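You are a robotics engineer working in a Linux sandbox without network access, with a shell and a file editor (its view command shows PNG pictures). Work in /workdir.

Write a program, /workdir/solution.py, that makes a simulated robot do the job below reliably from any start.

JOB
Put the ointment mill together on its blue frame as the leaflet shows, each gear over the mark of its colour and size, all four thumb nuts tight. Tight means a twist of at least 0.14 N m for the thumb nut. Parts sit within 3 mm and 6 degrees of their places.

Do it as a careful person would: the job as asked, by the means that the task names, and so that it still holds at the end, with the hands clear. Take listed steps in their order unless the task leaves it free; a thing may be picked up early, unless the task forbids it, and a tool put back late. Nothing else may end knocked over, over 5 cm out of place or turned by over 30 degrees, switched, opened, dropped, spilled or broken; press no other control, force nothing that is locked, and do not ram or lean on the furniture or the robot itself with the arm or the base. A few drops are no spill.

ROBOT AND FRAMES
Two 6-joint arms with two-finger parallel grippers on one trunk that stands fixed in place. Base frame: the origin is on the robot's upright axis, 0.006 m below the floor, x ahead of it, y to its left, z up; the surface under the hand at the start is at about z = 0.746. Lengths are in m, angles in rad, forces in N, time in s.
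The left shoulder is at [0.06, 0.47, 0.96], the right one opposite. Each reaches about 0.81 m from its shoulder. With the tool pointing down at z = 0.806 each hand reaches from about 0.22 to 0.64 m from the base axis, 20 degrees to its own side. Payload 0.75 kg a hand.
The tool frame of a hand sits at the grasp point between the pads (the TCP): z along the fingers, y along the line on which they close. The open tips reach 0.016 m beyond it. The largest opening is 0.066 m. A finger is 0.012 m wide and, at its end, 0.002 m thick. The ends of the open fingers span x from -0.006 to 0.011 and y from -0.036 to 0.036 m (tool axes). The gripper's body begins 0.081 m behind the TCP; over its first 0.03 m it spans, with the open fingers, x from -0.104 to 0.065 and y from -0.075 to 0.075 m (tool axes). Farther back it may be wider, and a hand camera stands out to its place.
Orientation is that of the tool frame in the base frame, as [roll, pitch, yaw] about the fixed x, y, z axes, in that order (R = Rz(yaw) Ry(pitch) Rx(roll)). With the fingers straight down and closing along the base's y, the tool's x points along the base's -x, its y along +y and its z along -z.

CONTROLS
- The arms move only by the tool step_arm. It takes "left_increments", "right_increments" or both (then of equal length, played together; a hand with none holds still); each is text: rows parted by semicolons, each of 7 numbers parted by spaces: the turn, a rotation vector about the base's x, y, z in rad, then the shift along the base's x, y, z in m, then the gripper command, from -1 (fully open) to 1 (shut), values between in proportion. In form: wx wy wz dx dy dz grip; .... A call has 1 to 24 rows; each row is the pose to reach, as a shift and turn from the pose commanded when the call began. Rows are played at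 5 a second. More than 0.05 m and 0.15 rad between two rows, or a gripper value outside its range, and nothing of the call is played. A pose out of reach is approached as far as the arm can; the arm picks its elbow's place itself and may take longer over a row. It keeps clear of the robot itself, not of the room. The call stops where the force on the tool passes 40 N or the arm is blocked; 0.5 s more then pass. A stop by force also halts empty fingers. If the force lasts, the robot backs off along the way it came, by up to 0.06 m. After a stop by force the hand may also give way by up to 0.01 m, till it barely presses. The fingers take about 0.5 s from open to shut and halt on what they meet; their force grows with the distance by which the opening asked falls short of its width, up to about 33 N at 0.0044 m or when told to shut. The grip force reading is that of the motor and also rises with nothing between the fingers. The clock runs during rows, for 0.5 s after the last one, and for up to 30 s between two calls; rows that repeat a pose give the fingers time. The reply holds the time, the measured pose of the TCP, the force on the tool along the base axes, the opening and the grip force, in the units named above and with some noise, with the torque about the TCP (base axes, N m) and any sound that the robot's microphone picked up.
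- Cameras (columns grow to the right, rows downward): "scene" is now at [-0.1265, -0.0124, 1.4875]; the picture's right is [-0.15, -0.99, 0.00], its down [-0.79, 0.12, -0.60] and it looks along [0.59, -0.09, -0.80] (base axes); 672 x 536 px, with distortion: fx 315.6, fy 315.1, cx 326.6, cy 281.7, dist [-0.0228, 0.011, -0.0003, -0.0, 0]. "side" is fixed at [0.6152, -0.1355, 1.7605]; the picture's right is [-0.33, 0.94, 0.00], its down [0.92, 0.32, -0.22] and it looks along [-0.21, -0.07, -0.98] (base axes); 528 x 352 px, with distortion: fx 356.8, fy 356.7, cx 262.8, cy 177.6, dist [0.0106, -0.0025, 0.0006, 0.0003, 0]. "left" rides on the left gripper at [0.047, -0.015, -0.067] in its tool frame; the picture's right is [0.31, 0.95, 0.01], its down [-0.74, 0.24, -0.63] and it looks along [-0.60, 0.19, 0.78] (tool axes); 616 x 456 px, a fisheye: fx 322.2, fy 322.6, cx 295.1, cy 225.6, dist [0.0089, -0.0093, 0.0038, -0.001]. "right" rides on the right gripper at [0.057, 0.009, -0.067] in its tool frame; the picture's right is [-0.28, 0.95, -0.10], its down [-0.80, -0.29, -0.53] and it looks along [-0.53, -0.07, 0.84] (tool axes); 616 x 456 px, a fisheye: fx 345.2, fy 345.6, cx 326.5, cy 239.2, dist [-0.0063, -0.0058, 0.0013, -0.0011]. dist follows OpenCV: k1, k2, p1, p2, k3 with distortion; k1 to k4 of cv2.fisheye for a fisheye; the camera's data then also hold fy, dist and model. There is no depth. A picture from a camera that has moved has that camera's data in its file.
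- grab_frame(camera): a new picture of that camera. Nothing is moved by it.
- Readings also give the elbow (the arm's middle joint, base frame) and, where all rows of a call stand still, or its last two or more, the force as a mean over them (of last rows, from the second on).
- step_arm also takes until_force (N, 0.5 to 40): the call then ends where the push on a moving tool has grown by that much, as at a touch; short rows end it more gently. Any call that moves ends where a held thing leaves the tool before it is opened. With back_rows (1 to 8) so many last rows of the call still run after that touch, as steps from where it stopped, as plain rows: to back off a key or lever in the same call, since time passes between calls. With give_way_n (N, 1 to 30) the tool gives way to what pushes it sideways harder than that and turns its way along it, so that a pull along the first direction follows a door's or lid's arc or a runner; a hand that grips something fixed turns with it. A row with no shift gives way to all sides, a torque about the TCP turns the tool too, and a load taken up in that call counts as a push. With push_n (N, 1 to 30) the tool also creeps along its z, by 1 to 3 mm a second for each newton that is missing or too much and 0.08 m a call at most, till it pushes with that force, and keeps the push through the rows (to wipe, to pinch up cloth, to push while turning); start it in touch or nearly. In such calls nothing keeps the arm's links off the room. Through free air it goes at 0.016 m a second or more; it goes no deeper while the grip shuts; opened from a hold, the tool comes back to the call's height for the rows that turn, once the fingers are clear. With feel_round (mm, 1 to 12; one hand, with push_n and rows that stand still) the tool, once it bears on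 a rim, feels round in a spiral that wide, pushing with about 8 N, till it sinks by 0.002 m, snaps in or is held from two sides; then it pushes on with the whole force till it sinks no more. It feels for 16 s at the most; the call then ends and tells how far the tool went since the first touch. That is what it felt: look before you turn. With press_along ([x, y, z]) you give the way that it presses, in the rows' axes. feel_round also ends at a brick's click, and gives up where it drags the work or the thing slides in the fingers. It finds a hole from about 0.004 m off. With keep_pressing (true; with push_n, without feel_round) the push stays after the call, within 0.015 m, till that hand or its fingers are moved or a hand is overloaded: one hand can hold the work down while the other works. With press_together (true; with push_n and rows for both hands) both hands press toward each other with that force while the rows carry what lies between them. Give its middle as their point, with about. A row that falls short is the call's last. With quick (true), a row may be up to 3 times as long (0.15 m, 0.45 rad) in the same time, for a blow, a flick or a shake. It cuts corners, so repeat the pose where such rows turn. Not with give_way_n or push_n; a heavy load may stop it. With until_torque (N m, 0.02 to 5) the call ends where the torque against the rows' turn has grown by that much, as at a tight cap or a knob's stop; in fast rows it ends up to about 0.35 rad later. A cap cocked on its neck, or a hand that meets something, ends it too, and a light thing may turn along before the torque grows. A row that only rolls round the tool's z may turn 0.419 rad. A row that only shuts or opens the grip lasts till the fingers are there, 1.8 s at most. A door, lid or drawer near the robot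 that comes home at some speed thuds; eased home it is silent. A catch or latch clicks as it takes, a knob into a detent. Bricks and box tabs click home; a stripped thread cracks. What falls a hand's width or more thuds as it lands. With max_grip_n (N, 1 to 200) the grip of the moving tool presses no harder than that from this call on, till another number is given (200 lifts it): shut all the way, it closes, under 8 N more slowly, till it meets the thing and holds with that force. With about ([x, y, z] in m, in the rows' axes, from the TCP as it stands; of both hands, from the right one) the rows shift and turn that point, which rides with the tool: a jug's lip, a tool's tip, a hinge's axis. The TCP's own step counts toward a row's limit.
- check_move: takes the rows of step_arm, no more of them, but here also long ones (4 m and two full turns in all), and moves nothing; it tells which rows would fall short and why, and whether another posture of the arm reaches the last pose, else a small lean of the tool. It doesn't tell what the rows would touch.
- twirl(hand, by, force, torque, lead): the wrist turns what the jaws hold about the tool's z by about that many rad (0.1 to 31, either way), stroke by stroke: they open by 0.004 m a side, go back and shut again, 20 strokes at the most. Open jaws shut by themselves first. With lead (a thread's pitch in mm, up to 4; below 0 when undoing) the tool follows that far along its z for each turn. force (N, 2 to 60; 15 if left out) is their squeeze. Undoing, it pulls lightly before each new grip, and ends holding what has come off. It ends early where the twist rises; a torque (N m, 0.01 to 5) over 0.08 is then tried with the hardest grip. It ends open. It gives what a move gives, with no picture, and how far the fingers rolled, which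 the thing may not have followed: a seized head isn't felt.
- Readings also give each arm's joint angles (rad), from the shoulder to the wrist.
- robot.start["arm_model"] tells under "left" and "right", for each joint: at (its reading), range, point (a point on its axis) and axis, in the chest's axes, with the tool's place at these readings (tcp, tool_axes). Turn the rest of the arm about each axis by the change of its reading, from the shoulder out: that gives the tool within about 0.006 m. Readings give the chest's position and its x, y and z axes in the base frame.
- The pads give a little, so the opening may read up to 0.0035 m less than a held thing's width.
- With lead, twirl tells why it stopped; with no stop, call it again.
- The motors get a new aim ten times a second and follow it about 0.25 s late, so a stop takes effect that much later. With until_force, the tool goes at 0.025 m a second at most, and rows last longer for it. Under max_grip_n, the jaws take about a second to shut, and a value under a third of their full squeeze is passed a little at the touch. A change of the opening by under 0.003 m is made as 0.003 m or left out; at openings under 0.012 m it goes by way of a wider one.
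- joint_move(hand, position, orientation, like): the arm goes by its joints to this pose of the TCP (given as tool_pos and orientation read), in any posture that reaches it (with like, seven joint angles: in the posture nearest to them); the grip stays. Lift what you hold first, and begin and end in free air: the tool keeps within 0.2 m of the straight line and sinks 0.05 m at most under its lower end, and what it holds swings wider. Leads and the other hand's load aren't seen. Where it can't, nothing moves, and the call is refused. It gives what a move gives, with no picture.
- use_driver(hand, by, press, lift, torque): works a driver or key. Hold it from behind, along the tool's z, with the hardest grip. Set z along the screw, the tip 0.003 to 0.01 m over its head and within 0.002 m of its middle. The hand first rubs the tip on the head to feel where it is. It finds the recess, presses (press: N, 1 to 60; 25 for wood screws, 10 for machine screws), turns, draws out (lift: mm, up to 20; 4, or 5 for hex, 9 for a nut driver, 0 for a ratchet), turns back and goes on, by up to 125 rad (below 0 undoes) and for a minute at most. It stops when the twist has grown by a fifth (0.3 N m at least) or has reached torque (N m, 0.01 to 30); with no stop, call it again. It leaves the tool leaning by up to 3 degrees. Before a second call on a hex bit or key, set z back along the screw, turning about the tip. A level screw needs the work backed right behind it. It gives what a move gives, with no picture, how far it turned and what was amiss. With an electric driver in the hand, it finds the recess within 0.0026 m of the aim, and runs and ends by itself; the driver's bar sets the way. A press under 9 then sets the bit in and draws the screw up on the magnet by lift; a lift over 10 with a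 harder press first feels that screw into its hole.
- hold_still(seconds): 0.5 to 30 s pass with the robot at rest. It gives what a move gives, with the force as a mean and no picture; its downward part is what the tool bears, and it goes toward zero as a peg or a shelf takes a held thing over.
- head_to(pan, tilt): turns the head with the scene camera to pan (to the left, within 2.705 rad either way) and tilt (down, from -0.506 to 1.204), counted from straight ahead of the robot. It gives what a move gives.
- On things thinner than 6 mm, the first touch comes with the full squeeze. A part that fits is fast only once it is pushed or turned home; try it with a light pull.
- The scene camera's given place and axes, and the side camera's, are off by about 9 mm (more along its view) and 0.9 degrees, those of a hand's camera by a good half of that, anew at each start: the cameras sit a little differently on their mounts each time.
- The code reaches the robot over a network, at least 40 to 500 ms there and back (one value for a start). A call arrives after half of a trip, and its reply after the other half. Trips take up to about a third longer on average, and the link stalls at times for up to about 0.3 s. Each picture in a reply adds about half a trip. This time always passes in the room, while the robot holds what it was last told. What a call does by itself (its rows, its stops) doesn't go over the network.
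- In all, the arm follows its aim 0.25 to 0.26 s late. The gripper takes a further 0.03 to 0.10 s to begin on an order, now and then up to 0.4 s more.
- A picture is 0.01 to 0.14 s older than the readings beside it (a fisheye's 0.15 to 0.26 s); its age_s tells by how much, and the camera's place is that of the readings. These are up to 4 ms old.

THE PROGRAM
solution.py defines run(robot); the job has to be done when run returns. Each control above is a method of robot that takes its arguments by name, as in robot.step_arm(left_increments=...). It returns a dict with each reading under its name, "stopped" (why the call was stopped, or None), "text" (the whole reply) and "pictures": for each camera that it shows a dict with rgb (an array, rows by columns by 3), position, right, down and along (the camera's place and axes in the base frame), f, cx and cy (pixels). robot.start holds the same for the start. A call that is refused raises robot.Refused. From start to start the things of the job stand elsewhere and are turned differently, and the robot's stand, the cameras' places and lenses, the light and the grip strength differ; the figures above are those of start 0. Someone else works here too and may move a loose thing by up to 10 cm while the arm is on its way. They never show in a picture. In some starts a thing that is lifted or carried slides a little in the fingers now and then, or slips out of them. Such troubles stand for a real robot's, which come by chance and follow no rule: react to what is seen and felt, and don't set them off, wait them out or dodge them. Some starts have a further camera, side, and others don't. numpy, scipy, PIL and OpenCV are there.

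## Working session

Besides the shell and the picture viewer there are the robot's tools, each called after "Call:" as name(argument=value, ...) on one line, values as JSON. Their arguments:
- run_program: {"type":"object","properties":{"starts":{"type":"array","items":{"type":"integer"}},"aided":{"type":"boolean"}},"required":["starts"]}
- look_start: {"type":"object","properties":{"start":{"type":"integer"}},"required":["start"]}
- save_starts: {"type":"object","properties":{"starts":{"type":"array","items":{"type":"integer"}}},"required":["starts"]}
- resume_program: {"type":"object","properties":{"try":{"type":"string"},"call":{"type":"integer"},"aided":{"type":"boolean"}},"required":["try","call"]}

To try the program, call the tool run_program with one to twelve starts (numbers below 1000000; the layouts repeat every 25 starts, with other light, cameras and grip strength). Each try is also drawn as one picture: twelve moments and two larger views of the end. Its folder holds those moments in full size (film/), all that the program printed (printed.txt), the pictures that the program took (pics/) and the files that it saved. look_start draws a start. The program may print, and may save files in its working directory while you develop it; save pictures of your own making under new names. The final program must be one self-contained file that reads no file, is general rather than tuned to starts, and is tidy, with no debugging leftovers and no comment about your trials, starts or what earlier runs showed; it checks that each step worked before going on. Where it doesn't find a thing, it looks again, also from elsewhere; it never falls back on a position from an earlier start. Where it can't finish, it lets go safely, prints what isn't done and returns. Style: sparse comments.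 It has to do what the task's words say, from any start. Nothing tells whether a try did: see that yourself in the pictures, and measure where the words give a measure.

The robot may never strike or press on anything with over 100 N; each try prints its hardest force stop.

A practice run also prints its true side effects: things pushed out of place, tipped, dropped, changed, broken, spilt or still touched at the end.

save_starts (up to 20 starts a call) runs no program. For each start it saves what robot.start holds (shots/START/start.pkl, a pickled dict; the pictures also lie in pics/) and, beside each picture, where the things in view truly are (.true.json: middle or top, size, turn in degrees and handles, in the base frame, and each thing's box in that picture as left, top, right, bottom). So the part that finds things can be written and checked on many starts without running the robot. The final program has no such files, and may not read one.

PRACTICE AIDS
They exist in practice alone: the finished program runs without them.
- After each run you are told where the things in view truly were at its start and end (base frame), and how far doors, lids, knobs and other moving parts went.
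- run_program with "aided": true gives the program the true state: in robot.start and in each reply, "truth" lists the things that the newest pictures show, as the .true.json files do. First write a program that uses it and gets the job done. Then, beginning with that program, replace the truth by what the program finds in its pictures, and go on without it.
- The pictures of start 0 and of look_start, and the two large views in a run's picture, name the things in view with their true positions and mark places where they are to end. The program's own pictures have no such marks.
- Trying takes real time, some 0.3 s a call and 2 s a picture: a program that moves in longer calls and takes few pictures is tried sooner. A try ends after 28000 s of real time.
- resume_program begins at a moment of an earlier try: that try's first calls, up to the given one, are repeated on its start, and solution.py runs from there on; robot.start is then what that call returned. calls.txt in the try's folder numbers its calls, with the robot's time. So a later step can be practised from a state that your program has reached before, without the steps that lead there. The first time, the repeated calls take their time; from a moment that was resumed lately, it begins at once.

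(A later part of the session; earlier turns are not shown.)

Call:
run_program(starts=[1,2,3,7,8,9,13,16], aided=true)

```text
start 1: the program ran to its end; ended at 74 s after 44 calls; force stops 0; side effects: none; picture: runs/007_start1/film.png
truly, at the start (base frame, m): mill frame middle [0.504, -0.147, 0.799], turned -98.0 degrees; drive roller middle [0.674, 0.094, 0.774], turned -102.0 degrees; feed roller middle [0.563, 0.125, 0.774], turned -102.0 degrees; outlet roller middle [0.617, 0.099, 0.776], turned -102.0 degrees; clamp bar middle [0.598, -0.314, 0.747], turned -82.0 degrees; gear guard middle [0.545, -0.446, 0.793], turned -100.0 degrees; clamp bar middle [0.613, -0.38, 0.747], turned -77.0 degrees; gear guard middle [0.592, -0.518, 0.793], turned 73.0 degrees; hopper middle [0.283, -0.289, 0.757], turned -87.0 degrees; outlet chute middle [0.438, -0.338, 0.771], turned 9.0 degrees; catch pot middle [0.357, -0.072, 0.752], turned -90.0 degrees; thumb nut middle [0.392, 0.158, 0.745], turned 166.0 degrees; thumb nut middle [0.338, 0.069, 0.745], turned -143.0 degrees; thumb nut middle [0.397, 0.096, 0.745], turned 167.0 degrees; thumb nut middle [0.421, 0.04, 0.745], turned 140.0 degrees; epidermis block middle [0.372, -0.532, 0.746], turned -111.0 degrees
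truly, at the end (base frame, m): mill frame middle [0.504, -0.147, 0.799], turned -98.0 degrees; drive roller middle [0.674, 0.094, 0.774], turned -102.0 degrees; feed roller middle [0.563, 0.125, 0.774], turned -102.0 degrees; outlet roller middle [0.617, 0.099, 0.776], turned -102.0 degrees; clamp bar middle [0.598, -0.314, 0.747], turned -82.0 degrees; gear guard middle [0.545, -0.446, 0.793], turned -100.0 degrees; clamp bar middle [0.613, -0.38, 0.747], turned -77.0 degrees; gear guard middle [0.592, -0.518, 0.793], turned 73.0 degrees; hopper middle [0.283, -0.289, 0.757], turned -87.0 degrees; outlet chute middle [0.438, -0.338, 0.771], turned 9.0 degrees; catch pot middle [0.357, -0.072, 0.752], turned -90.0 degrees; thumb nut middle [0.392, 0.158, 0.745], turned 166.0 degrees; thumb nut middle [0.338, 0.069, 0.745], turned -143.0 degrees; thumb nut middle [0.397, 0.096, 0.745], turned 167.0 degrees; thumb nut middle [0.421, 0.04, 0.745], turned 140.0 degrees; roller cradle middle [0.618, 0.106, 0.751], turned -102.0 degrees
wall 1799083709.2001545
left [-0.074 -0.096  1.681  0.     1.556 -0.074] [  8.   9. -37. -18.  34.   4.]
right [ 0.074 -0.096  1.681  0.     1.556  0.074] [  4.  15. -13.   5.   4.   3.]
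left [-1.019  0.2    1.466  0.024  1.449 -0.721] [  9. -13.  27.  -8. -10.  10.]
left [-0.644  0.421  1.24   0.065  1.306 -0.356] [  6.  -2.   5. -17.  -3.  11.]
left [-0.991  0.766  0.809  0.091  1.157 -0.225] [  4.   4.   6. -18. -11.  13.]
left [-1.045  0.63   1.133  0.053  0.806 -1.33 ] [ -1.  35. -13.  23.   7. -12.]
left [-1.404  0.972  0.763  0.746  1.098 -2.406] [ -5.  16. -10.   9.   9.  -4.]
left [-0.687  0.564  1.475 -0.84   0.651  0.175] [ -2.  24.  -2.  -4.  -0. -13.]
left [-0.903  0.952  0.714  0.031  0.902  1.177] [  5.  26. -42. -25.  49.   8.]
left [-0.622  0.691  1.185 -0.652  0.703  2.089] [  6.  58. -23.   5.  17.   2.]
left [-0.074 -0.096  1.681  0.     1.556 -0.074] [ -7.  22. -25.   8.  18.   6.]
right [ 0.593 -0.207  1.89  -0.01   1.425  0.294] [ -0.   9. -12.   6.   9.  -3.]
right [ 0.087  0.172  1.578  0.042  1.21  -0.225] [ 1. -8. 14.  5.  3.  1.]
right [ 0.622  0.503  1.334 -0.023  1.096  0.107] [ 3. -5. 12.  7.  0. -2.]
right [0.647 0.483 1.087 0.105 1.349 1.739] [  5.  13.  -6. -22.  16.  12.]
right [ 1.18   0.084  2.135 -1.055  0.631  2.73 ] [ 13.  17. -12.  15.  24.  -5.]
right [ 0.098  0.063  2.159  1.031  0.77  -0.653] [ 8. 16. -9. -1. 11. 11.]
right [ 0.065  0.159  1.975  0.963  0.721 -2.66 ] [ 17.  -4.  -8. -52.  10.  62.]
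right [ 0.614  0.596  0.896 -0.093  1.423 -1.795] [  1.  21. -33.   6.  18. -22.]
right [ 0.074 -0.096  1.681  0.     1.556  0.074] [  4.  19.  -6.   2.  -5. -12.]
right [0.999 0.753 1.075 0.    1.314 0.999] [ -0.  11.   3.  -5.   2. -13.]
left [-0.924  0.04   1.847 -0.397  0.522  0.547] [ -5.   3.  -5.  34.  10. -29.]
right [ 0.999  0.753  1.075  0.     1.314 -0.201] [-1. 14.  4.  3. -5. -9.]
left [-0.924  0.04   1.847 -0.397  0.522  0.547] [ -5.   3.  -3.  18.   8. -21.]
wall 1799083780.2500212 71.04986763000488 74.4

start 2: the program ran to its end; ended at 85 s after 46 calls; force stops 0; side effects: none; picture: runs/007_start2/film.png
truly, at the start (base frame, m): mill frame middle [0.608, -0.069, 0.796], turned -88.0 degrees; drive roller middle [0.692, 0.149, 0.771], turned 91.0 degrees; feed roller middle [0.576, 0.154, 0.77], turned -89.0 degrees; outlet roller middle [0.634, 0.141, 0.772], turned -90.0 degrees; clamp bar middle [0.58, -0.22, 0.743], turned -88.0 degrees; gear guard middle [0.576, -0.305, 0.79], turned -101.0 degrees; clamp bar middle [0.508, -0.255, 0.743], turned -89.0 degrees; gear guard middle [0.669, -0.391, 0.79], turned 84.0 degrees; hopper middle [0.381, -0.259, 0.753], turned -88.0 degrees; outlet chute middle [0.383, -0.141, 0.767], turned -10.0 degrees; catch pot middle [0.477, 0.152, 0.748], turned -104.0 degrees; thumb nut middle [0.315, 0.213, 0.741], turned -168.0 degrees; thumb nut middle [0.454, 0.239, 0.741], turned 148.0 degrees; thumb nut middle [0.391, 0.127, 0.741], turned -160.0 degrees; thumb nut middle [0.512, 0.224, 0.741], turned 155.0 degrees; epidermis block middle [0.442, -0.448, 0.742], turned -94.0 degrees
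truly, at the end (base frame, m): mill frame middle [0.608, -0.069, 0.796], turned -88.0 degrees; drive roller middle [0.692, 0.149, 0.771], turned 91.0 degrees; feed roller middle [0.576, 0.154, 0.77], turned -89.0 degrees; outlet roller middle [0.634, 0.141, 0.772], turned -90.0 degrees; clamp bar middle [0.58, -0.22, 0.743], turned -88.0 degrees; gear guard middle [0.576, -0.305, 0.79], turned -101.0 degrees; clamp bar middle [0.508, -0.255, 0.743], turned -89.0 degrees; gear guard middle [0.669, -0.391, 0.79], turned 84.0 degrees; hopper middle [0.381, -0.259, 0.753], turned -88.0 degrees; outlet chute middle [0.383, -0.141, 0.767], turned -10.0 degrees; catch pot middle [0.477, 0.152, 0.748], turned -104.0 degrees; thumb nut middle [0.315, 0.213, 0.741], turned -168.0 degrees; thumb nut middle [0.454, 0.239, 0.741], turned 148.0 degrees; thumb nut middle [0.391, 0.127, 0.741], turned -160.0 degrees; thumb nut middle [0.512, 0.224, 0.741], turned 155.0 degrees; roller cradle middle [0.634, 0.148, 0.747], turned -89.0 degrees
wall 1799083703.3009636
left [-0.074 -0.096  1.681  0.     1.556 -0.074] [ -3.  10. -21.  10.  15.  -1.]
right [ 0.074 -0.096  1.681  0.     1.556  0.074] [ -6.   8. -18.  11.   7.  -7.]
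left [-1.002  0.227  1.46   0.023  1.427 -0.705] [-10.  -4.   7.  15.  18.  -9.]
left [-0.637  0.456  1.211  0.063  1.299 -0.348] [ -3.  -5.  12.   6.   7. -10.]
left [-0.74   0.856  0.666 -0.02   1.201  0.049] [ -5.  -5.  20.  12.  -2. -15.]
left [-0.904  0.576  1.389  0.633  0.556  0.198] [  5.  21.  -4. -22.  -2.  23.]
left [-0.581  0.577  1.469 -0.778  0.546  0.015] [ -8.  17.  -9.  58.   3. -65.]
left [-1.153  1.085  0.439  0.581  1.369 -1.2  ] [ -6.  18. -38.  -2.  17.  29.]
left [-1.151  0.787  1.112  0.76   0.812 -2.323] [ -6.  44. -22. -16.  26.  22.]
left [-0.407  0.887  0.858 -0.679  0.935  2.203] [ -4.  10.  -5.  22.  13. -30.]
left [-0.074 -0.096  1.681  0.     1.556 -0.074] [-17.   8.  -8.  -6.  12.  -3.]
right [ 0.631 -0.206  1.893 -0.012  1.421  0.332] [-11.   2.  -9.  14.  13. -17.]
right [ 0.109  0.158  1.6    0.038  1.202 -0.201] [-4. -7. 14. 13.  9. -6.]
right [ 0.661  0.712  1.115 -0.071  0.9    0.17 ] [ -2.  -3.  14.  14.   9. -12.]
right [ 0.219  1.031  0.429  0.576  1.648 -0.251] [-3. -2. 15. -1. -8.  6.]
right [ 0.296  0.458  1.521  0.612  0.774 -1.112] [-6. 20. -5.  8. 19. -2.]
right [ 0.131  0.729  1.161  0.813  1.012 -2.56 ] [ -6.  17. -21.  -6.  39.  12.]
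right [ 0.973  1.005  0.396 -0.394  1.593  1.197] [ -8.  38. -56.   6.  37. -22.]
right [ 1.13   0.662  1.303 -0.847  0.929  2.589] [-19.  47.   0.  30. -15. -28.]
right [ 0.074 -0.096  1.681  0.     1.556  0.074] [ -3.  29. -10.   1.  -3.   1.]
right [0.999 0.757 1.082 0.    1.303 0.999] [ -5.  14.   5.   3.   5. -11.]
left [-0.933  0.071  1.816 -0.386  0.519  0.53 ] [ -4.  -0. -11.  12.  15. -17.]
right [ 0.999  0.757  1.082  0.     1.303 -0.201] [-4. 17.  0. -1.  6. -2.]
left [-0.933  0.071  1.816 -0.386  0.519  0.53 ] [ -4.  -0. -11.  12.  15. -16.]
wall 1799083781.532799 78.23183608055115 84.6

start 3: the program crashed; ended at 1 s after 1 calls; force stops 0; side effects: none; picture: runs/007_start3/film.png
truly, at the start (base frame, m): mill frame middle [0.58, -0.146, 0.799], turned -97.0 degrees; drive roller middle [0.693, 0.117, 0.773], turned -80.0 degrees; feed roller middle [0.575, 0.104, 0.773], turned -80.0 degrees; outlet roller middle [0.636, 0.1, 0.775], turned -80.0 degrees; clamp bar middle [0.491, -0.27, 0.745], turned -105.0 degrees; gear guard middle [0.597, -0.386, 0.792], turned -86.0 degrees; clamp bar middle [0.596, -0.325, 0.745], turned -80.0 degrees; gear guard middle [0.611, -0.467, 0.792], turned 93.0 degrees; hopper middle [0.402, -0.365, 0.755], turned -103.0 degrees; outlet chute middle [0.321, -0.236, 0.77], turned -37.0 degrees; catch pot middle [0.392, 0.035, 0.75], turned -85.0 degrees; thumb nut middle [0.377, 0.149, 0.743], turned 155.0 degrees; thumb nut middle [0.422, 0.219, 0.743], turned 155.0 degrees; thumb nut middle [0.468, 0.177, 0.743], turned 151.0 degrees; thumb nut middle [0.439, 0.103, 0.743], turned 144.0 degrees
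truly, at the end (base frame, m): mill frame middle [0.58, -0.146, 0.799], turned -97.0 degrees; drive roller middle [0.693, 0.117, 0.773], turned -80.0 degrees; feed roller middle [0.575, 0.104, 0.773], turned -80.0 degrees; outlet roller middle [0.636, 0.1, 0.775], turned -80.0 degrees; clamp bar middle [0.491, -0.27, 0.745], turned -105.0 degrees; gear guard middle [0.597, -0.386, 0.792], turned -86.0 degrees; clamp bar middle [0.596, -0.325, 0.745], turned -80.0 degrees; gear guard middle [0.611, -0.467, 0.792], turned 93.0 degrees; hopper middle [0.402, -0.365, 0.755], turned -103.0 degrees; outlet chute middle [0.321, -0.236, 0.77], turned -37.0 degrees; catch pot middle [0.392, 0.035, 0.75], turned -85.0 degrees; thumb nut middle [0.377, 0.149, 0.743], turned 155.0 degrees; thumb nut middle [0.422, 0.219, 0.743], turned 155.0 degrees; thumb nut middle [0.468, 0.177, 0.743], turned 151.0 degrees; thumb nut middle [0.439, 0.103, 0.743], turned 144.0 degrees
wall 1799083671.613236
Traceback (most recent call last):
  File "solution.py", line 400, in run
    for a in rig.arms.values(): park(a)
                                ~~~~^^^
  File "solution.py", line 399, in park
    def park(a): go(a,a.solve(pose((0.33,0.45*a.side,1.06),DOWN)))
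                 ~~^^^^^^^^^^^^^^^^^^^^^^^^^^^^^^^^^^^^^^^^^^^^^^^
  File "solution.py", line 398, in go
    a.follow([q],rest=2); print(a.name,q,((a.q-q)*1000).round()); a.ease()
    ~~~~~~~~^^^^^^^^^^^^
  File "solution.py", line 362, in follow
    return not any(self.play(postures[i:i + 24], **options)["stopped"] for i in range(0, len(postures), 24))
               ~~~^^^^^^^^^^^^^^^^^^^^^^^^^^^^^^^^^^^^^^^^^^^^^^^^^^^^^^^^^^^^^^^^^^^^^^^^^^^^^^^^^^^^^^^^^^
  File "solution.py", line 362, in <genexpr>
    return not any(self.play(postures[i:i + 24], **options)["stopped"] for i in range(0, len(postures), 24))
                   ~~~~~~~~~^^^^^^^^^^^^^^^^^^^^^^^^^^^^^^^
  File "solution.py", line 348, in play
    reply = self.rig.call("step_arm", **{f"{self.name}_increments": text}, **options)
  File "solution.py", line 379, in call
    reply = getattr(self.robot, control)(**arguments); self.last=reply
Refused: -1.00303 is not a number from -1 to 1

start 7: the program ran to its end; ended at 84 s after 45 calls; force stops 0; side effects: none; picture: runs/007_start7/film.png
truly, at the start (base frame, m): mill frame middle [0.518, -0.072, 0.813], turned -94.0 degrees; drive roller middle [0.652, 0.138, 0.787], turned -81.0 degrees; feed roller middle [0.533, 0.125, 0.786], turned -81.0 degrees; outlet roller middle [0.594, 0.121, 0.789], turned -81.0 degrees; clamp bar middle [0.587, -0.205, 0.759], turned -87.0 degrees; gear guard middle [0.555, -0.356, 0.807], turned -96.0 degrees; clamp bar middle [0.589, -0.313, 0.759], turned -94.0 degrees; gear guard middle [0.602, -0.405, 0.807], turned 97.0 degrees; hopper middle [0.331, -0.366, 0.769], turned -92.0 degrees; outlet chute middle [0.386, -0.229, 0.784], turned 4.0 degrees; catch pot middle [0.362, -0.027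, 0.764], turned -141.0 degrees; thumb nut middle [0.363, 0.179, 0.756], turned -154.0 degrees; thumb nut middle [0.388, 0.265, 0.756], turned 154.0 degrees; thumb nut middle [0.404, 0.169, 0.756], turned -171.0 degrees; thumb nut middle [0.473, 0.086, 0.756], turned 172.0 degrees; roller cradle middle [0.593, 0.128, 0.762], turned -81.0 degrees
truly, at the end (base frame, m): mill frame middle [0.518, -0.072, 0.813], turned -94.0 degrees; drive roller middle [0.652, 0.138, 0.787], turned -81.0 degrees; feed roller middle [0.533, 0.125, 0.786], turned -81.0 degrees; outlet roller middle [0.594, 0.121, 0.789], turned -81.0 degrees; clamp bar middle [0.587, -0.205, 0.759], turned -87.0 degrees; gear guard middle [0.555, -0.356, 0.807], turned -96.0 degrees; clamp bar middle [0.589, -0.313, 0.759], turned -94.0 degrees; gear guard middle [0.602, -0.405, 0.807], turned 97.0 degrees; hopper middle [0.331, -0.366, 0.769], turned -92.0 degrees; outlet chute middle [0.386, -0.229, 0.784], turned 4.0 degrees; catch pot middle [0.362, -0.027, 0.764], turned -141.0 degrees; thumb nut middle [0.363, 0.179, 0.756], turned -154.0 degrees; thumb nut middle [0.388, 0.265, 0.756], turned 154.0 degrees; thumb nut middle [0.404, 0.169, 0.756], turned -171.0 degrees; thumb nut middle [0.473, 0.086, 0.756], turned 172.0 degrees; roller cradle middle [0.593, 0.128, 0.762], turned -81.0 degrees
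wall 1799083675.1374042
left [-0.074 -0.096  1.681  0.     1.556 -0.074] [  9.  13. -25. -13.  18.   7.]
right [ 0.074 -0.096  1.681  0.     1.556  0.074] [ -8.  15. -24.   9.  20.  -8.]
left [-1.014  0.202  1.438  0.024  1.474 -0.716] [  3.  -8.  11. -13.   4.   7.]
left [-0.641  0.427  1.205  0.064  1.334 -0.351] [  4.  -4.  18. -19.   0.   6.]
left [-0.865  0.802  0.917  0.038  1.005 -0.093] [  5. -10.  27. -14.  -7.  14.]
left [-0.917  0.896  0.717 -0.003  1.134 -1.464] [ -4.   7. -19.  28.  18. -11.]
left [-1.393  1.065  0.559  0.757  1.349 -2.519] [ -7.  15. -28.   4.  20.   8.]
left [-1.215  0.467  1.593  0.823  0.569 -2.302] [-12.  30.  -5.  19.  20. -29.]
left [-0.823  0.913  0.406  0.068  1.433  1.3  ] [ -4.  47. -70.  -5.  54.  15.]
left [-0.477  0.597  1.307 -0.743  0.771  2.273] [-12.  49.   0.  13.   4.   4.]
left [-0.074 -0.096  1.681  0.     1.556 -0.074] [-19.  15.  11.  -4. -14.  -1.]
right [ 0.598 -0.212  1.853 -0.011  1.466  0.299] [-15.   3.  -4.  16.   6. -18.]
right [ 0.089  0.163  1.548  0.041  1.249 -0.22 ] [ 1. -4. 17.  8.  6. -4.]
right [ 0.732  0.697  0.986 -0.045  1.254  0.218] [ 4. -5. 17.  4. -3. -4.]
right [0.75  0.747 0.626 0.08  1.537 1.86 ] [  4.  18. -20. -21.  21.   6.]
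right [ 1.228  0.283  1.842 -0.954  0.715  2.636] [  5.  28. -10.  -1.  15.   9.]
right [ 0.356  0.128  2.036  0.988  0.622 -0.402] [ 3. 19. -4. 11.  6. -1.]
right [ 0.166  0.441  1.556  0.866  0.917 -2.629] [  8.  10.  -8. -21.  21.  25.]
right [ 0.743  0.91   0.581 -0.122  1.437 -1.666] [  4.  28. -37.   8.  30. -19.]
right [ 0.074 -0.096  1.681  0.     1.556  0.074] [ 12.  22.   6.   5. -14.   1.]
right [0.999 0.743 1.054 0.    1.345 0.999] [  6.  14.  14.   1. -11.  -3.]
left [-0.926  0.043  1.81  -0.373  0.553  0.518] [ 5.  6. -4. -1. 14.  9.]
right [ 0.999  0.743  1.054  0.     1.345 -0.201] [ 1. 20.  8.  8. -5. -4.]
left [-0.926  0.043  1.81  -0.373  0.553  0.518] [ 5.  7. -5. -1. 14.  9.]
wall 1799083755.2851634 80.14776015281677 84.0

start 8: the program ran to its end; ended at 82 s after 46 calls; force stops 0; side effects: none; picture: runs/007_start8/film.png
truly, at the start (base frame, m): mill frame middle [0.483, -0.031, 0.811], turned -98.0 degrees; drive roller middle [0.649, 0.214, 0.784], turned -92.0 degrees; feed roller middle [0.525, 0.225, 0.783], turned -92.0 degrees; outlet roller middle [0.587, 0.208, 0.786], turned -92.0 degrees; clamp bar middle [0.602, -0.177, 0.754], turned -86.0 degrees; gear guard middle [0.608, -0.284, 0.804], turned -76.0 degrees; clamp bar middle [0.59, -0.224, 0.754], turned -85.0 degrees; gear guard middle [0.693, -0.355, 0.804], turned 82.0 degrees; hopper middle [0.428, -0.301, 0.765], turned -123.0 degrees; outlet chute middle [0.451, -0.199, 0.78], turned 4.0 degrees; catch pot middle [0.427, 0.135, 0.76], turned -55.0 degrees; thumb nut middle [0.355, 0.286, 0.752], turned -156.0 degrees; thumb nut middle [0.358, 0.174, 0.752], turned 169.0 degrees; thumb nut middle [0.321, 0.119, 0.752], turned 175.0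 degrees; thumb nut middle [0.415, 0.239, 0.752], turned -151.0 degrees; epidermis block middle [0.403, -0.434, 0.752], turned -59.0 degrees
truly, at the end (base frame, m): mill frame middle [0.483, -0.031, 0.811], turned -98.0 degrees; drive roller middle [0.649, 0.214, 0.784], turned -92.0 degrees; feed roller middle [0.525, 0.225, 0.783], turned -92.0 degrees; outlet roller middle [0.587, 0.208, 0.786], turned -92.0 degrees; clamp bar middle [0.602, -0.177, 0.754], turned -86.0 degrees; gear guard middle [0.608, -0.284, 0.804], turned -76.0 degrees; clamp bar middle [0.59, -0.224, 0.754], turned -85.0 degrees; gear guard middle [0.693, -0.355, 0.804], turned 82.0 degrees; hopper middle [0.428, -0.301, 0.765], turned -123.0 degrees; outlet chute middle [0.451, -0.199, 0.78], turned 4.0 degrees; catch pot middle [0.427, 0.135, 0.76], turned -55.0 degrees; thumb nut middle [0.355, 0.286, 0.752], turned -156.0 degrees; thumb nut middle [0.358, 0.174, 0.752], turned 169.0 degrees; thumb nut middle [0.321, 0.119, 0.752], turned 175.0 degrees; thumb nut middle [0.415, 0.239, 0.752], turned -151.0 degrees; roller cradle middle [0.587, 0.216, 0.758], turned -92.0 degrees
wall 1799083708.5383177
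left [-0.074 -0.096  1.681  0.     1.556 -0.074] [ 12.   4. -14. -11.  24.  11.]
right [ 0.074 -0.096  1.681  0.     1.556  0.074] [-12.   2. -12.  11.  12. -11.]
left [-1.006  0.228  1.421  0.023  1.466 -0.708] [ 5. -8.  2. -6.  2.  8.]
left [-0.641  0.455  1.174  0.064  1.337 -0.351] [  6.  -3.   3. -10.  -1.   8.]
left [-0.87   0.632  1.208  0.044  0.885 -0.105] [  9.  -3.  -5. -29.   6.  29.]
left [-1.406  1.076  0.475  0.761  1.712 -0.586] [  2. -37.  78.  -4. -38. -12.]
left [-0.849  1.043  0.367 -0.116  1.515 -1.696] [  -6.  113. -200.   23.  114.  -52.]
left [-1.434  0.832  0.988  0.799  1.238 -2.692] [ -7.  49. -15. -10.  19.  -1.]
left [-0.8    0.809  0.841 -0.047  1.1    1.593] [ -6.  37.   2.  13.  19. -21.]
left [-0.442  0.435  1.57  -0.831  0.723  2.411] [ -4.  26.  -6.  21.   3. -27.]
left [-0.074 -0.096  1.681  0.     1.556 -0.074] [-18.  12. -11.   4.  13.  -9.]
right [ 0.588 -0.228  1.873 -0.01   1.462  0.289] [-10.  -1.  -7.  14.   9. -13.]
right [ 0.077  0.153  1.569  0.043  1.238 -0.234] [  3. -11.   6.  11.  20.  -1.]
right [ 0.302  0.265  1.89   0.968  0.846 -0.611] [ -7. -11.  -3.   4.   9.   4.]
right [ 0.836  0.694  1.    -0.067  1.248  0.327] [ -6.  -1.   6.  10.  -4. -14.]
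right [0.866 0.761 0.609 0.052 1.531 1.974] [  0.  19. -28. -21.  23.   5.]
right [ 1.369  0.376  1.737 -0.943  0.82   2.723] [ 2. 33. -7.  3. 17.  1.]
right [ 0.835  0.958  0.497 -0.14   1.485 -1.579] [  0.  37. -45.   4.  33.   1.]
right [ 0.28   0.381  1.649  0.88   0.817 -2.576] [  7.  54.  -1.  -5.  -3. -11.]
right [ 0.074 -0.096  1.681  0.     1.556  0.074] [ 10.  17.   5.   2. -11.  -8.]
right [0.999 0.746 1.062 0.    1.333 0.999] [  4.   1.  25.  -1.  -8. -13.]
left [-0.939  0.057  1.792 -0.355  0.553  0.492] [-15.   5.  -1.  44.  -6. -51.]
right [ 0.999  0.746  1.062  0.     1.333 -0.201] [ -1.  18. -12.  13.   6. -17.]
left [-0.939  0.057  1.792 -0.355  0.553  0.492] [-12.   5.   1.   4.  -8. -11.]
wall 1799083785.9043214 77.36600470542908 81.4

start 9: the program ran to its end; ended at 90 s after 45 calls; force stops 0; side effects: none; picture: runs/007_start9/film.png
truly, at the start (base frame, m): mill frame middle [0.51, -0.201, 0.802], turned -103.0 degrees; drive roller middle [0.595, 0.073, 0.777], turned -99.0 degrees; feed roller middle [0.481, 0.098, 0.777], turned -99.0 degrees; outlet roller middle [0.536, 0.075, 0.779], turned -99.0 degrees; clamp bar middle [0.561, -0.341, 0.75], turned -106.0 degrees; gear guard middle [0.534, -0.451, 0.796], turned -78.0 degrees; clamp bar middle [0.569, -0.395, 0.75], turned -99.0 degrees; gear guard middle [0.559, -0.507, 0.796], turned 85.0 degrees; hopper middle [0.359, -0.446, 0.76], turned -109.0 degrees; outlet chute middle [0.342, -0.323, 0.774], turned -15.0 degrees; catch pot middle [0.391, -0.028, 0.755], turned -61.0 degrees; thumb nut middle [0.278, 0.027, 0.747], turned 180.0 degrees; thumb nut middle [0.311, 0.063, 0.747], turned -177.0 degrees; thumb nut middle [0.316, -0.017, 0.747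], turned 177.0 degrees; thumb nut middle [0.459, -0.015, 0.747], turned -173.0 degrees; roller cradle middle [0.537, 0.082, 0.753], turned -99.0 degrees
truly, at the end (base frame, m): mill frame middle [0.51, -0.201, 0.802], turned -103.0 degrees; drive roller middle [0.595, 0.073, 0.777], turned -99.0 degrees; feed roller middle [0.481, 0.098, 0.777], turned -99.0 degrees; outlet roller middle [0.536, 0.075, 0.779], turned -99.0 degrees; clamp bar middle [0.561, -0.341, 0.75], turned -106.0 degrees; gear guard middle [0.534, -0.451, 0.796], turned -78.0 degrees; clamp bar middle [0.569, -0.395, 0.75], turned -99.0 degrees; gear guard middle [0.559, -0.507, 0.796], turned 85.0 degrees; hopper middle [0.359, -0.446, 0.76], turned -109.0 degrees; outlet chute middle [0.342, -0.323, 0.774], turned -15.0 degrees; catch pot middle [0.391, -0.028, 0.755], turned -61.0 degrees; thumb nut middle [0.278, 0.027, 0.747], turned 180.0 degrees; thumb nut middle [0.311, 0.063, 0.747], turned -177.0 degrees; thumb nut middle [0.316, -0.017, 0.747], turned 177.0 degrees; thumb nut middle [0.459, -0.015, 0.747], turned -173.0 degrees; roller cradle middle [0.537, 0.082, 0.753], turned -99.0 degrees
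wall 1799083673.5482872
left [-0.074 -0.096  1.681  0.     1.556 -0.074] [  2.  12. -27. -16.  22.   4.]
right [ 0.074 -0.096  1.681  0.     1.556  0.074] [ 5.  8. -6.  0.  9.  3.]
left [-1.021  0.208  1.454  0.024  1.453 -0.724] [ 2. -7. 11. -9.  1.  7.]
left [-0.648  0.429  1.226  0.065  1.312 -0.359] [  3.  -2.   5. -13.  11.   1.]
left [-0.943  0.809  0.824 -0.193  0.963 -0.874] [ -2.  -7.  28.  -3. -10.   7.]
left [-0.903  0.694  1.128 -0.131  0.7    0.217] [  8.  30. -20. -53.  24.  43.]
left [-0.921  0.933  0.55   0.038  1.085  1.164] [ 16.  22. -40. -20.  37.  19.]
left [-0.704  0.826  0.952 -0.536  0.741  1.906] [  6.  56. -26.   0.  24.   2.]
left [-1.335  1.056  0.531  0.727  1.277 -0.175] [-2.  5.  1.  6.  8. 15.]
left [-1.317  0.869  0.941  0.666  0.819 -2.148] [ -1.  41. -27. -20.  36.  28.]
left [-0.074 -0.096  1.681  0.     1.556 -0.074] [ -7.  23. -24.  -1.  20. -12.]
right [ 0.609 -0.2    1.858 -0.011  1.449  0.311] [-1.  1. -7.  0.  9. -1.]
right [ 0.1    0.167  1.557  0.039  1.236 -0.209] [-0. -4.  7.  2.  3. -1.]
right [ 0.518  0.422  1.427  0.001  1.084 -0.006] [-4. -7. 14.  4. -0. -2.]
right [ 0.157 -0.18   2.344  0.982  0.579 -0.353] [ 4. -2.  1. -8. -1. 14.]
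right [ 0.053 -0.088  2.217  0.922  0.552 -2.444] [ -7.  -1.  -3. -13.  33.  12.]
right [ 0.508  0.481  1.05  -0.069  1.376 -1.899] [-12.   8.  -7.   9.   4. -20.]
right [0.529 0.404 1.173 0.131 1.357 1.617] [-10.  44. -40.  -5.  39.   0.]
right [ 1.061 -0.088  2.267 -1.002  0.57   2.581] [-14.  14.  -1.  15.  -0. -14.]
right [ 0.074 -0.096  1.681  0.     1.556  0.074] [-3. 23.  2. -3.  3.  1.]
right [0.999 0.75  1.069 0.    1.322 0.999] [-3.  1. 16. -1.  6. -5.]
left [-0.933  0.043  1.836 -0.381  0.526  0.524] [ -0.   3. -11.  21.  24. -29.]
right [ 0.999  0.75   1.069  0.     1.322 -0.201] [-4. 10.  2.  2.  8.  0.]
left [-0.933  0.043  1.836 -0.381  0.526  0.524] [ -0.   6. -11.   5.  12.  -4.]
wall 1799083756.6379087 83.08962202072144 89.7

start 13: the program ran to its end; ended at 79 s after 45 calls; force stops 0; side effects: none; picture: runs/007_start13/film.png
truly, at the start (base frame, m): mill frame middle [0.512, -0.063, 0.806], turned -87.0 degrees; drive roller middle [0.652, 0.131, 0.781], turned -106.0 degrees; feed roller middle [0.541, 0.17, 0.78], turned -105.0 degrees; outlet roller middle [0.594, 0.14, 0.783], turned -106.0 degrees; clamp bar middle [0.602, -0.19, 0.753], turned -87.0 degrees; gear guard middle [0.672, -0.335, 0.8], turned -113.0 degrees; clamp bar middle [0.585, -0.264, 0.753], turned -90.0 degrees; gear guard middle [0.622, -0.39, 0.8], turned 73.0 degrees; hopper middle [0.396, -0.36, 0.763], turned -78.0 degrees; outlet chute middle [0.438, -0.24, 0.778], turned -21.0 degrees; catch pot middle [0.319, 0.083, 0.758], turned -122.0 degrees; thumb nut middle [0.293, 0.13, 0.751], turned 174.0 degrees; thumb nut middle [0.332, 0.199, 0.751], turned 168.0 degrees; thumb nut middle [0.371, 0.132, 0.751], turned -163.0 degrees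; thumb nut middle [0.443, 0.097, 0.751], turned 176.0 degrees; epidermis block middle [0.462, -0.456, 0.752], turned -85.0 degrees
truly, at the end (base frame, m): mill frame middle [0.512, -0.063, 0.806], turned -87.0 degrees; drive roller middle [0.652, 0.131, 0.781], turned -106.0 degrees; feed roller middle [0.541, 0.17, 0.78], turned -105.0 degrees; outlet roller middle [0.594, 0.14, 0.783], turned -106.0 degrees; clamp bar middle [0.602, -0.19, 0.753], turned -87.0 degrees; gear guard middle [0.672, -0.335, 0.8], turned -113.0 degrees; clamp bar middle [0.585, -0.264, 0.753], turned -90.0 degrees; gear guard middle [0.622, -0.39, 0.8], turned 73.0 degrees; hopper middle [0.396, -0.36, 0.763], turned -78.0 degrees; outlet chute middle [0.438, -0.24, 0.778], turned -21.0 degrees; catch pot middle [0.319, 0.083, 0.758], turned -122.0 degrees; thumb nut middle [0.293, 0.13, 0.751], turned 174.0 degrees; thumb nut middle [0.332, 0.199, 0.751], turned 168.0 degrees; thumb nut middle [0.371, 0.132, 0.751], turned -163.0 degrees; thumb nut middle [0.443, 0.097, 0.751], turned 176.0 degrees; roller cradle middle [0.596, 0.147, 0.757], turned -106.0 degrees
wall 1799083709.5224109
left [-0.074 -0.096  1.681  0.     1.556 -0.074] [  8.   5. -13. -11.  18.   4.]
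right [ 0.074 -0.096  1.681  0.     1.556  0.074] [  3.  15. -19.   7.  12.   7.]
left [-1.008  0.224  1.431  0.023  1.459 -0.71 ] [  3. -14.  15.  -5.  -1.   7.]
left [-0.642  0.451  1.187  0.064  1.328 -0.351] [  3.   4.  -9. -14.  12.  -0.]
left [-0.866  0.786  0.957  0.04   0.981 -0.096] [  4.   3.   3. -19.   6.  12.]
left [-0.953  0.712  0.821  0.012  1.214 -1.502] [-0. 28. 15. 14. -8. -3.]
left [-1.391  0.995  0.7    0.769  1.298 -2.568] [-7.  4.  6. 10.  8.  6.]
left [-1.206  0.444  1.638  0.843  0.549 -2.322] [ 0. 19. -6. -1. 12. -4.]
left [-0.8    1.055  0.398 -0.043  1.296  1.584] [   5.   62. -114.  -10.   88.    3.]
left [-0.477  0.563  1.381 -0.771  0.742  2.312] [10. 55. -5. -3. 14. 17.]
left [-0.074 -0.096  1.681  0.     1.556 -0.074] [-8. 19. -8.  3.  1.  0.]
right [ 0.599 -0.203  1.865 -0.011  1.445  0.3  ] [ -8.   3. -10.  11.  14.  -6.]
right [ 0.093  0.171  1.557  0.04   1.232 -0.217] [-2. -9. 15. 12.  7. -5.]
right [ 0.754  0.714  0.976 -0.05   1.248  0.241] [ 1. -3. 21. 12. -8. -4.]
right [0.768 0.753 0.635 0.076 1.52  1.875] [  7.  14. -20. -23.  18.  10.]
right [ 1.247  0.31   1.824 -0.962  0.724  2.661] [  4.  30. -18.   6.  26.  -2.]
right [ 0.393  0.136  2.044  1.006  0.587 -0.398] [12. 20. -8. -6.  3. 15.]
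right [ 0.195  0.431  1.59   0.88   0.881 -2.632] [  9.  -0.  11. -11.   2.  11.]
right [ 0.766  0.914  0.595 -0.127  1.422 -1.641] [  5.  15. -13.   7.  21. -14.]
right [ 0.074 -0.096  1.681  0.     1.556  0.074] [ 13.  23. -13.  -4.   7.  -1.]
right [0.999 0.747 1.064 0.    1.331 0.999] [10. 10. -5. -0. 22.  4.]
left [-0.938  0.058  1.799 -0.362  0.545  0.5  ] [ 6.  5.  3.  4. -1.  3.]
right [ 0.999  0.747  1.064  0.     1.331 -0.201] [ 1. 13. -5.  6.  5.  2.]
left [-0.938  0.058  1.799 -0.362  0.545  0.5  ] [ 6.  4.  4.  4. -1.  3.]
wall 1799083783.1795347 73.65712451934814 78.6

start 16: the program crashed; ended at 0 s after 1 calls; force stops 0; side effects: none; picture: runs/007_start16/film.png
truly, at the start (base frame, m): mill frame middle [0.503, -0.112, 0.805], turned -101.0 degrees; drive roller middle [0.673, 0.057, 0.778], turned -115.0 degrees; feed roller middle [0.567, 0.113, 0.778], turned -115.0 degrees; outlet roller middle [0.616, 0.075, 0.78], turned -115.0 degrees; clamp bar middle [0.577, -0.255, 0.75], turned -98.0 degrees; gear guard middle [0.605, -0.38, 0.798], turned -84.0 degrees; clamp bar middle [0.554, -0.327, 0.75], turned -87.0 degrees; gear guard middle [0.619, -0.442, 0.798], turned 89.0 degrees; hopper middle [0.414, -0.378, 0.76], turned -111.0 degrees; outlet chute middle [0.421, -0.257, 0.775], turned -17.0 degrees; catch pot middle [0.407, 0.111, 0.755], turned -68.0 degrees; thumb nut middle [0.433, 0.226, 0.747], turned -164.0 degrees; thumb nut middle [0.49, 0.205, 0.747], turned 175.0 degrees; thumb nut middle [0.417, 0.05, 0.747], turned -171.0 degrees; thumb nut middle [0.484, 0.09, 0.747], turned -136.0 degrees
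truly, at the end (base frame, m): mill frame middle [0.503, -0.112, 0.805], turned -101.0 degrees; drive roller middle [0.673, 0.057, 0.778], turned -115.0 degrees; feed roller middle [0.567, 0.113, 0.778], turned -115.0 degrees; outlet roller middle [0.616, 0.075, 0.78], turned -115.0 degrees; clamp bar middle [0.577, -0.255, 0.75], turned -98.0 degrees; gear guard middle [0.605, -0.38, 0.798], turned -84.0 degrees; clamp bar middle [0.554, -0.327, 0.75], turned -87.0 degrees; gear guard middle [0.619, -0.442, 0.798], turned 89.0 degrees; hopper middle [0.414, -0.378, 0.76], turned -111.0 degrees; outlet chute middle [0.421, -0.257, 0.775], turned -17.0 degrees; catch pot middle [0.407, 0.111, 0.755], turned -68.0 degrees; thumb nut middle [0.433, 0.226, 0.747], turned -164.0 degrees; thumb nut middle [0.49, 0.205, 0.747], turned 175.0 degrees; thumb nut middle [0.417, 0.05, 0.747], turned -171.0 degrees; thumb nut middle [0.484, 0.09, 0.747], turned -136.0 degrees
wall 1799083672.2858772
Traceback (most recent call last):
  File "solution.py", line 400, in run
    for a in rig.arms.values(): park(a)
                                ~~~~^^^
  File "solution.py", line 399, in park
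    def park(a): go(a,a.solve(pose((0.33,0.45*a.side,1.06),DOWN)))
                 ~~^^^^^^^^^^^^^^^^^^^^^^^^^^^^^^^^^^^^^^^^^^^^^^^
  File "solution.py", line 398, in go
    a.follow([q],rest=2); print(a.name,q,((a.q-q)*1000).round()); a.ease()
    ~~~~~~~~^^^^^^^^^^^^
  File "solution.py", line 362, in follow
    return not any(self.play(postures[i:i + 24], **options)["stopped"] for i in range(0, len(postures), 24))
               ~~~^^^^^^^^^^^^^^^^^^^^^^^^^^^^^^^^^^^^^^^^^^^^^^^^^^^^^^^^^^^^^^^^^^^^^^^^^^^^^^^^^^^^^^^^^^
  File "solution.py", line 362, in <genexpr>
    return not any(self.play(postures[i:i + 24], **options)["stopped"] for i in range(0, len(postures), 24))
                   ~~~~~~~~~^^^^^^^^^^^^^^^^^^^^^^^^^^^^^^^
  File "solution.py", line 348, in play
    reply = self.rig.call("step_arm", **{f"{self.name}_increments": text}, **options)
  File "solution.py", line 379, in call
    reply = getattr(self.robot, control)(**arguments); self.last=reply
Refused: -1.00303 is not a number from -1 to 1
```

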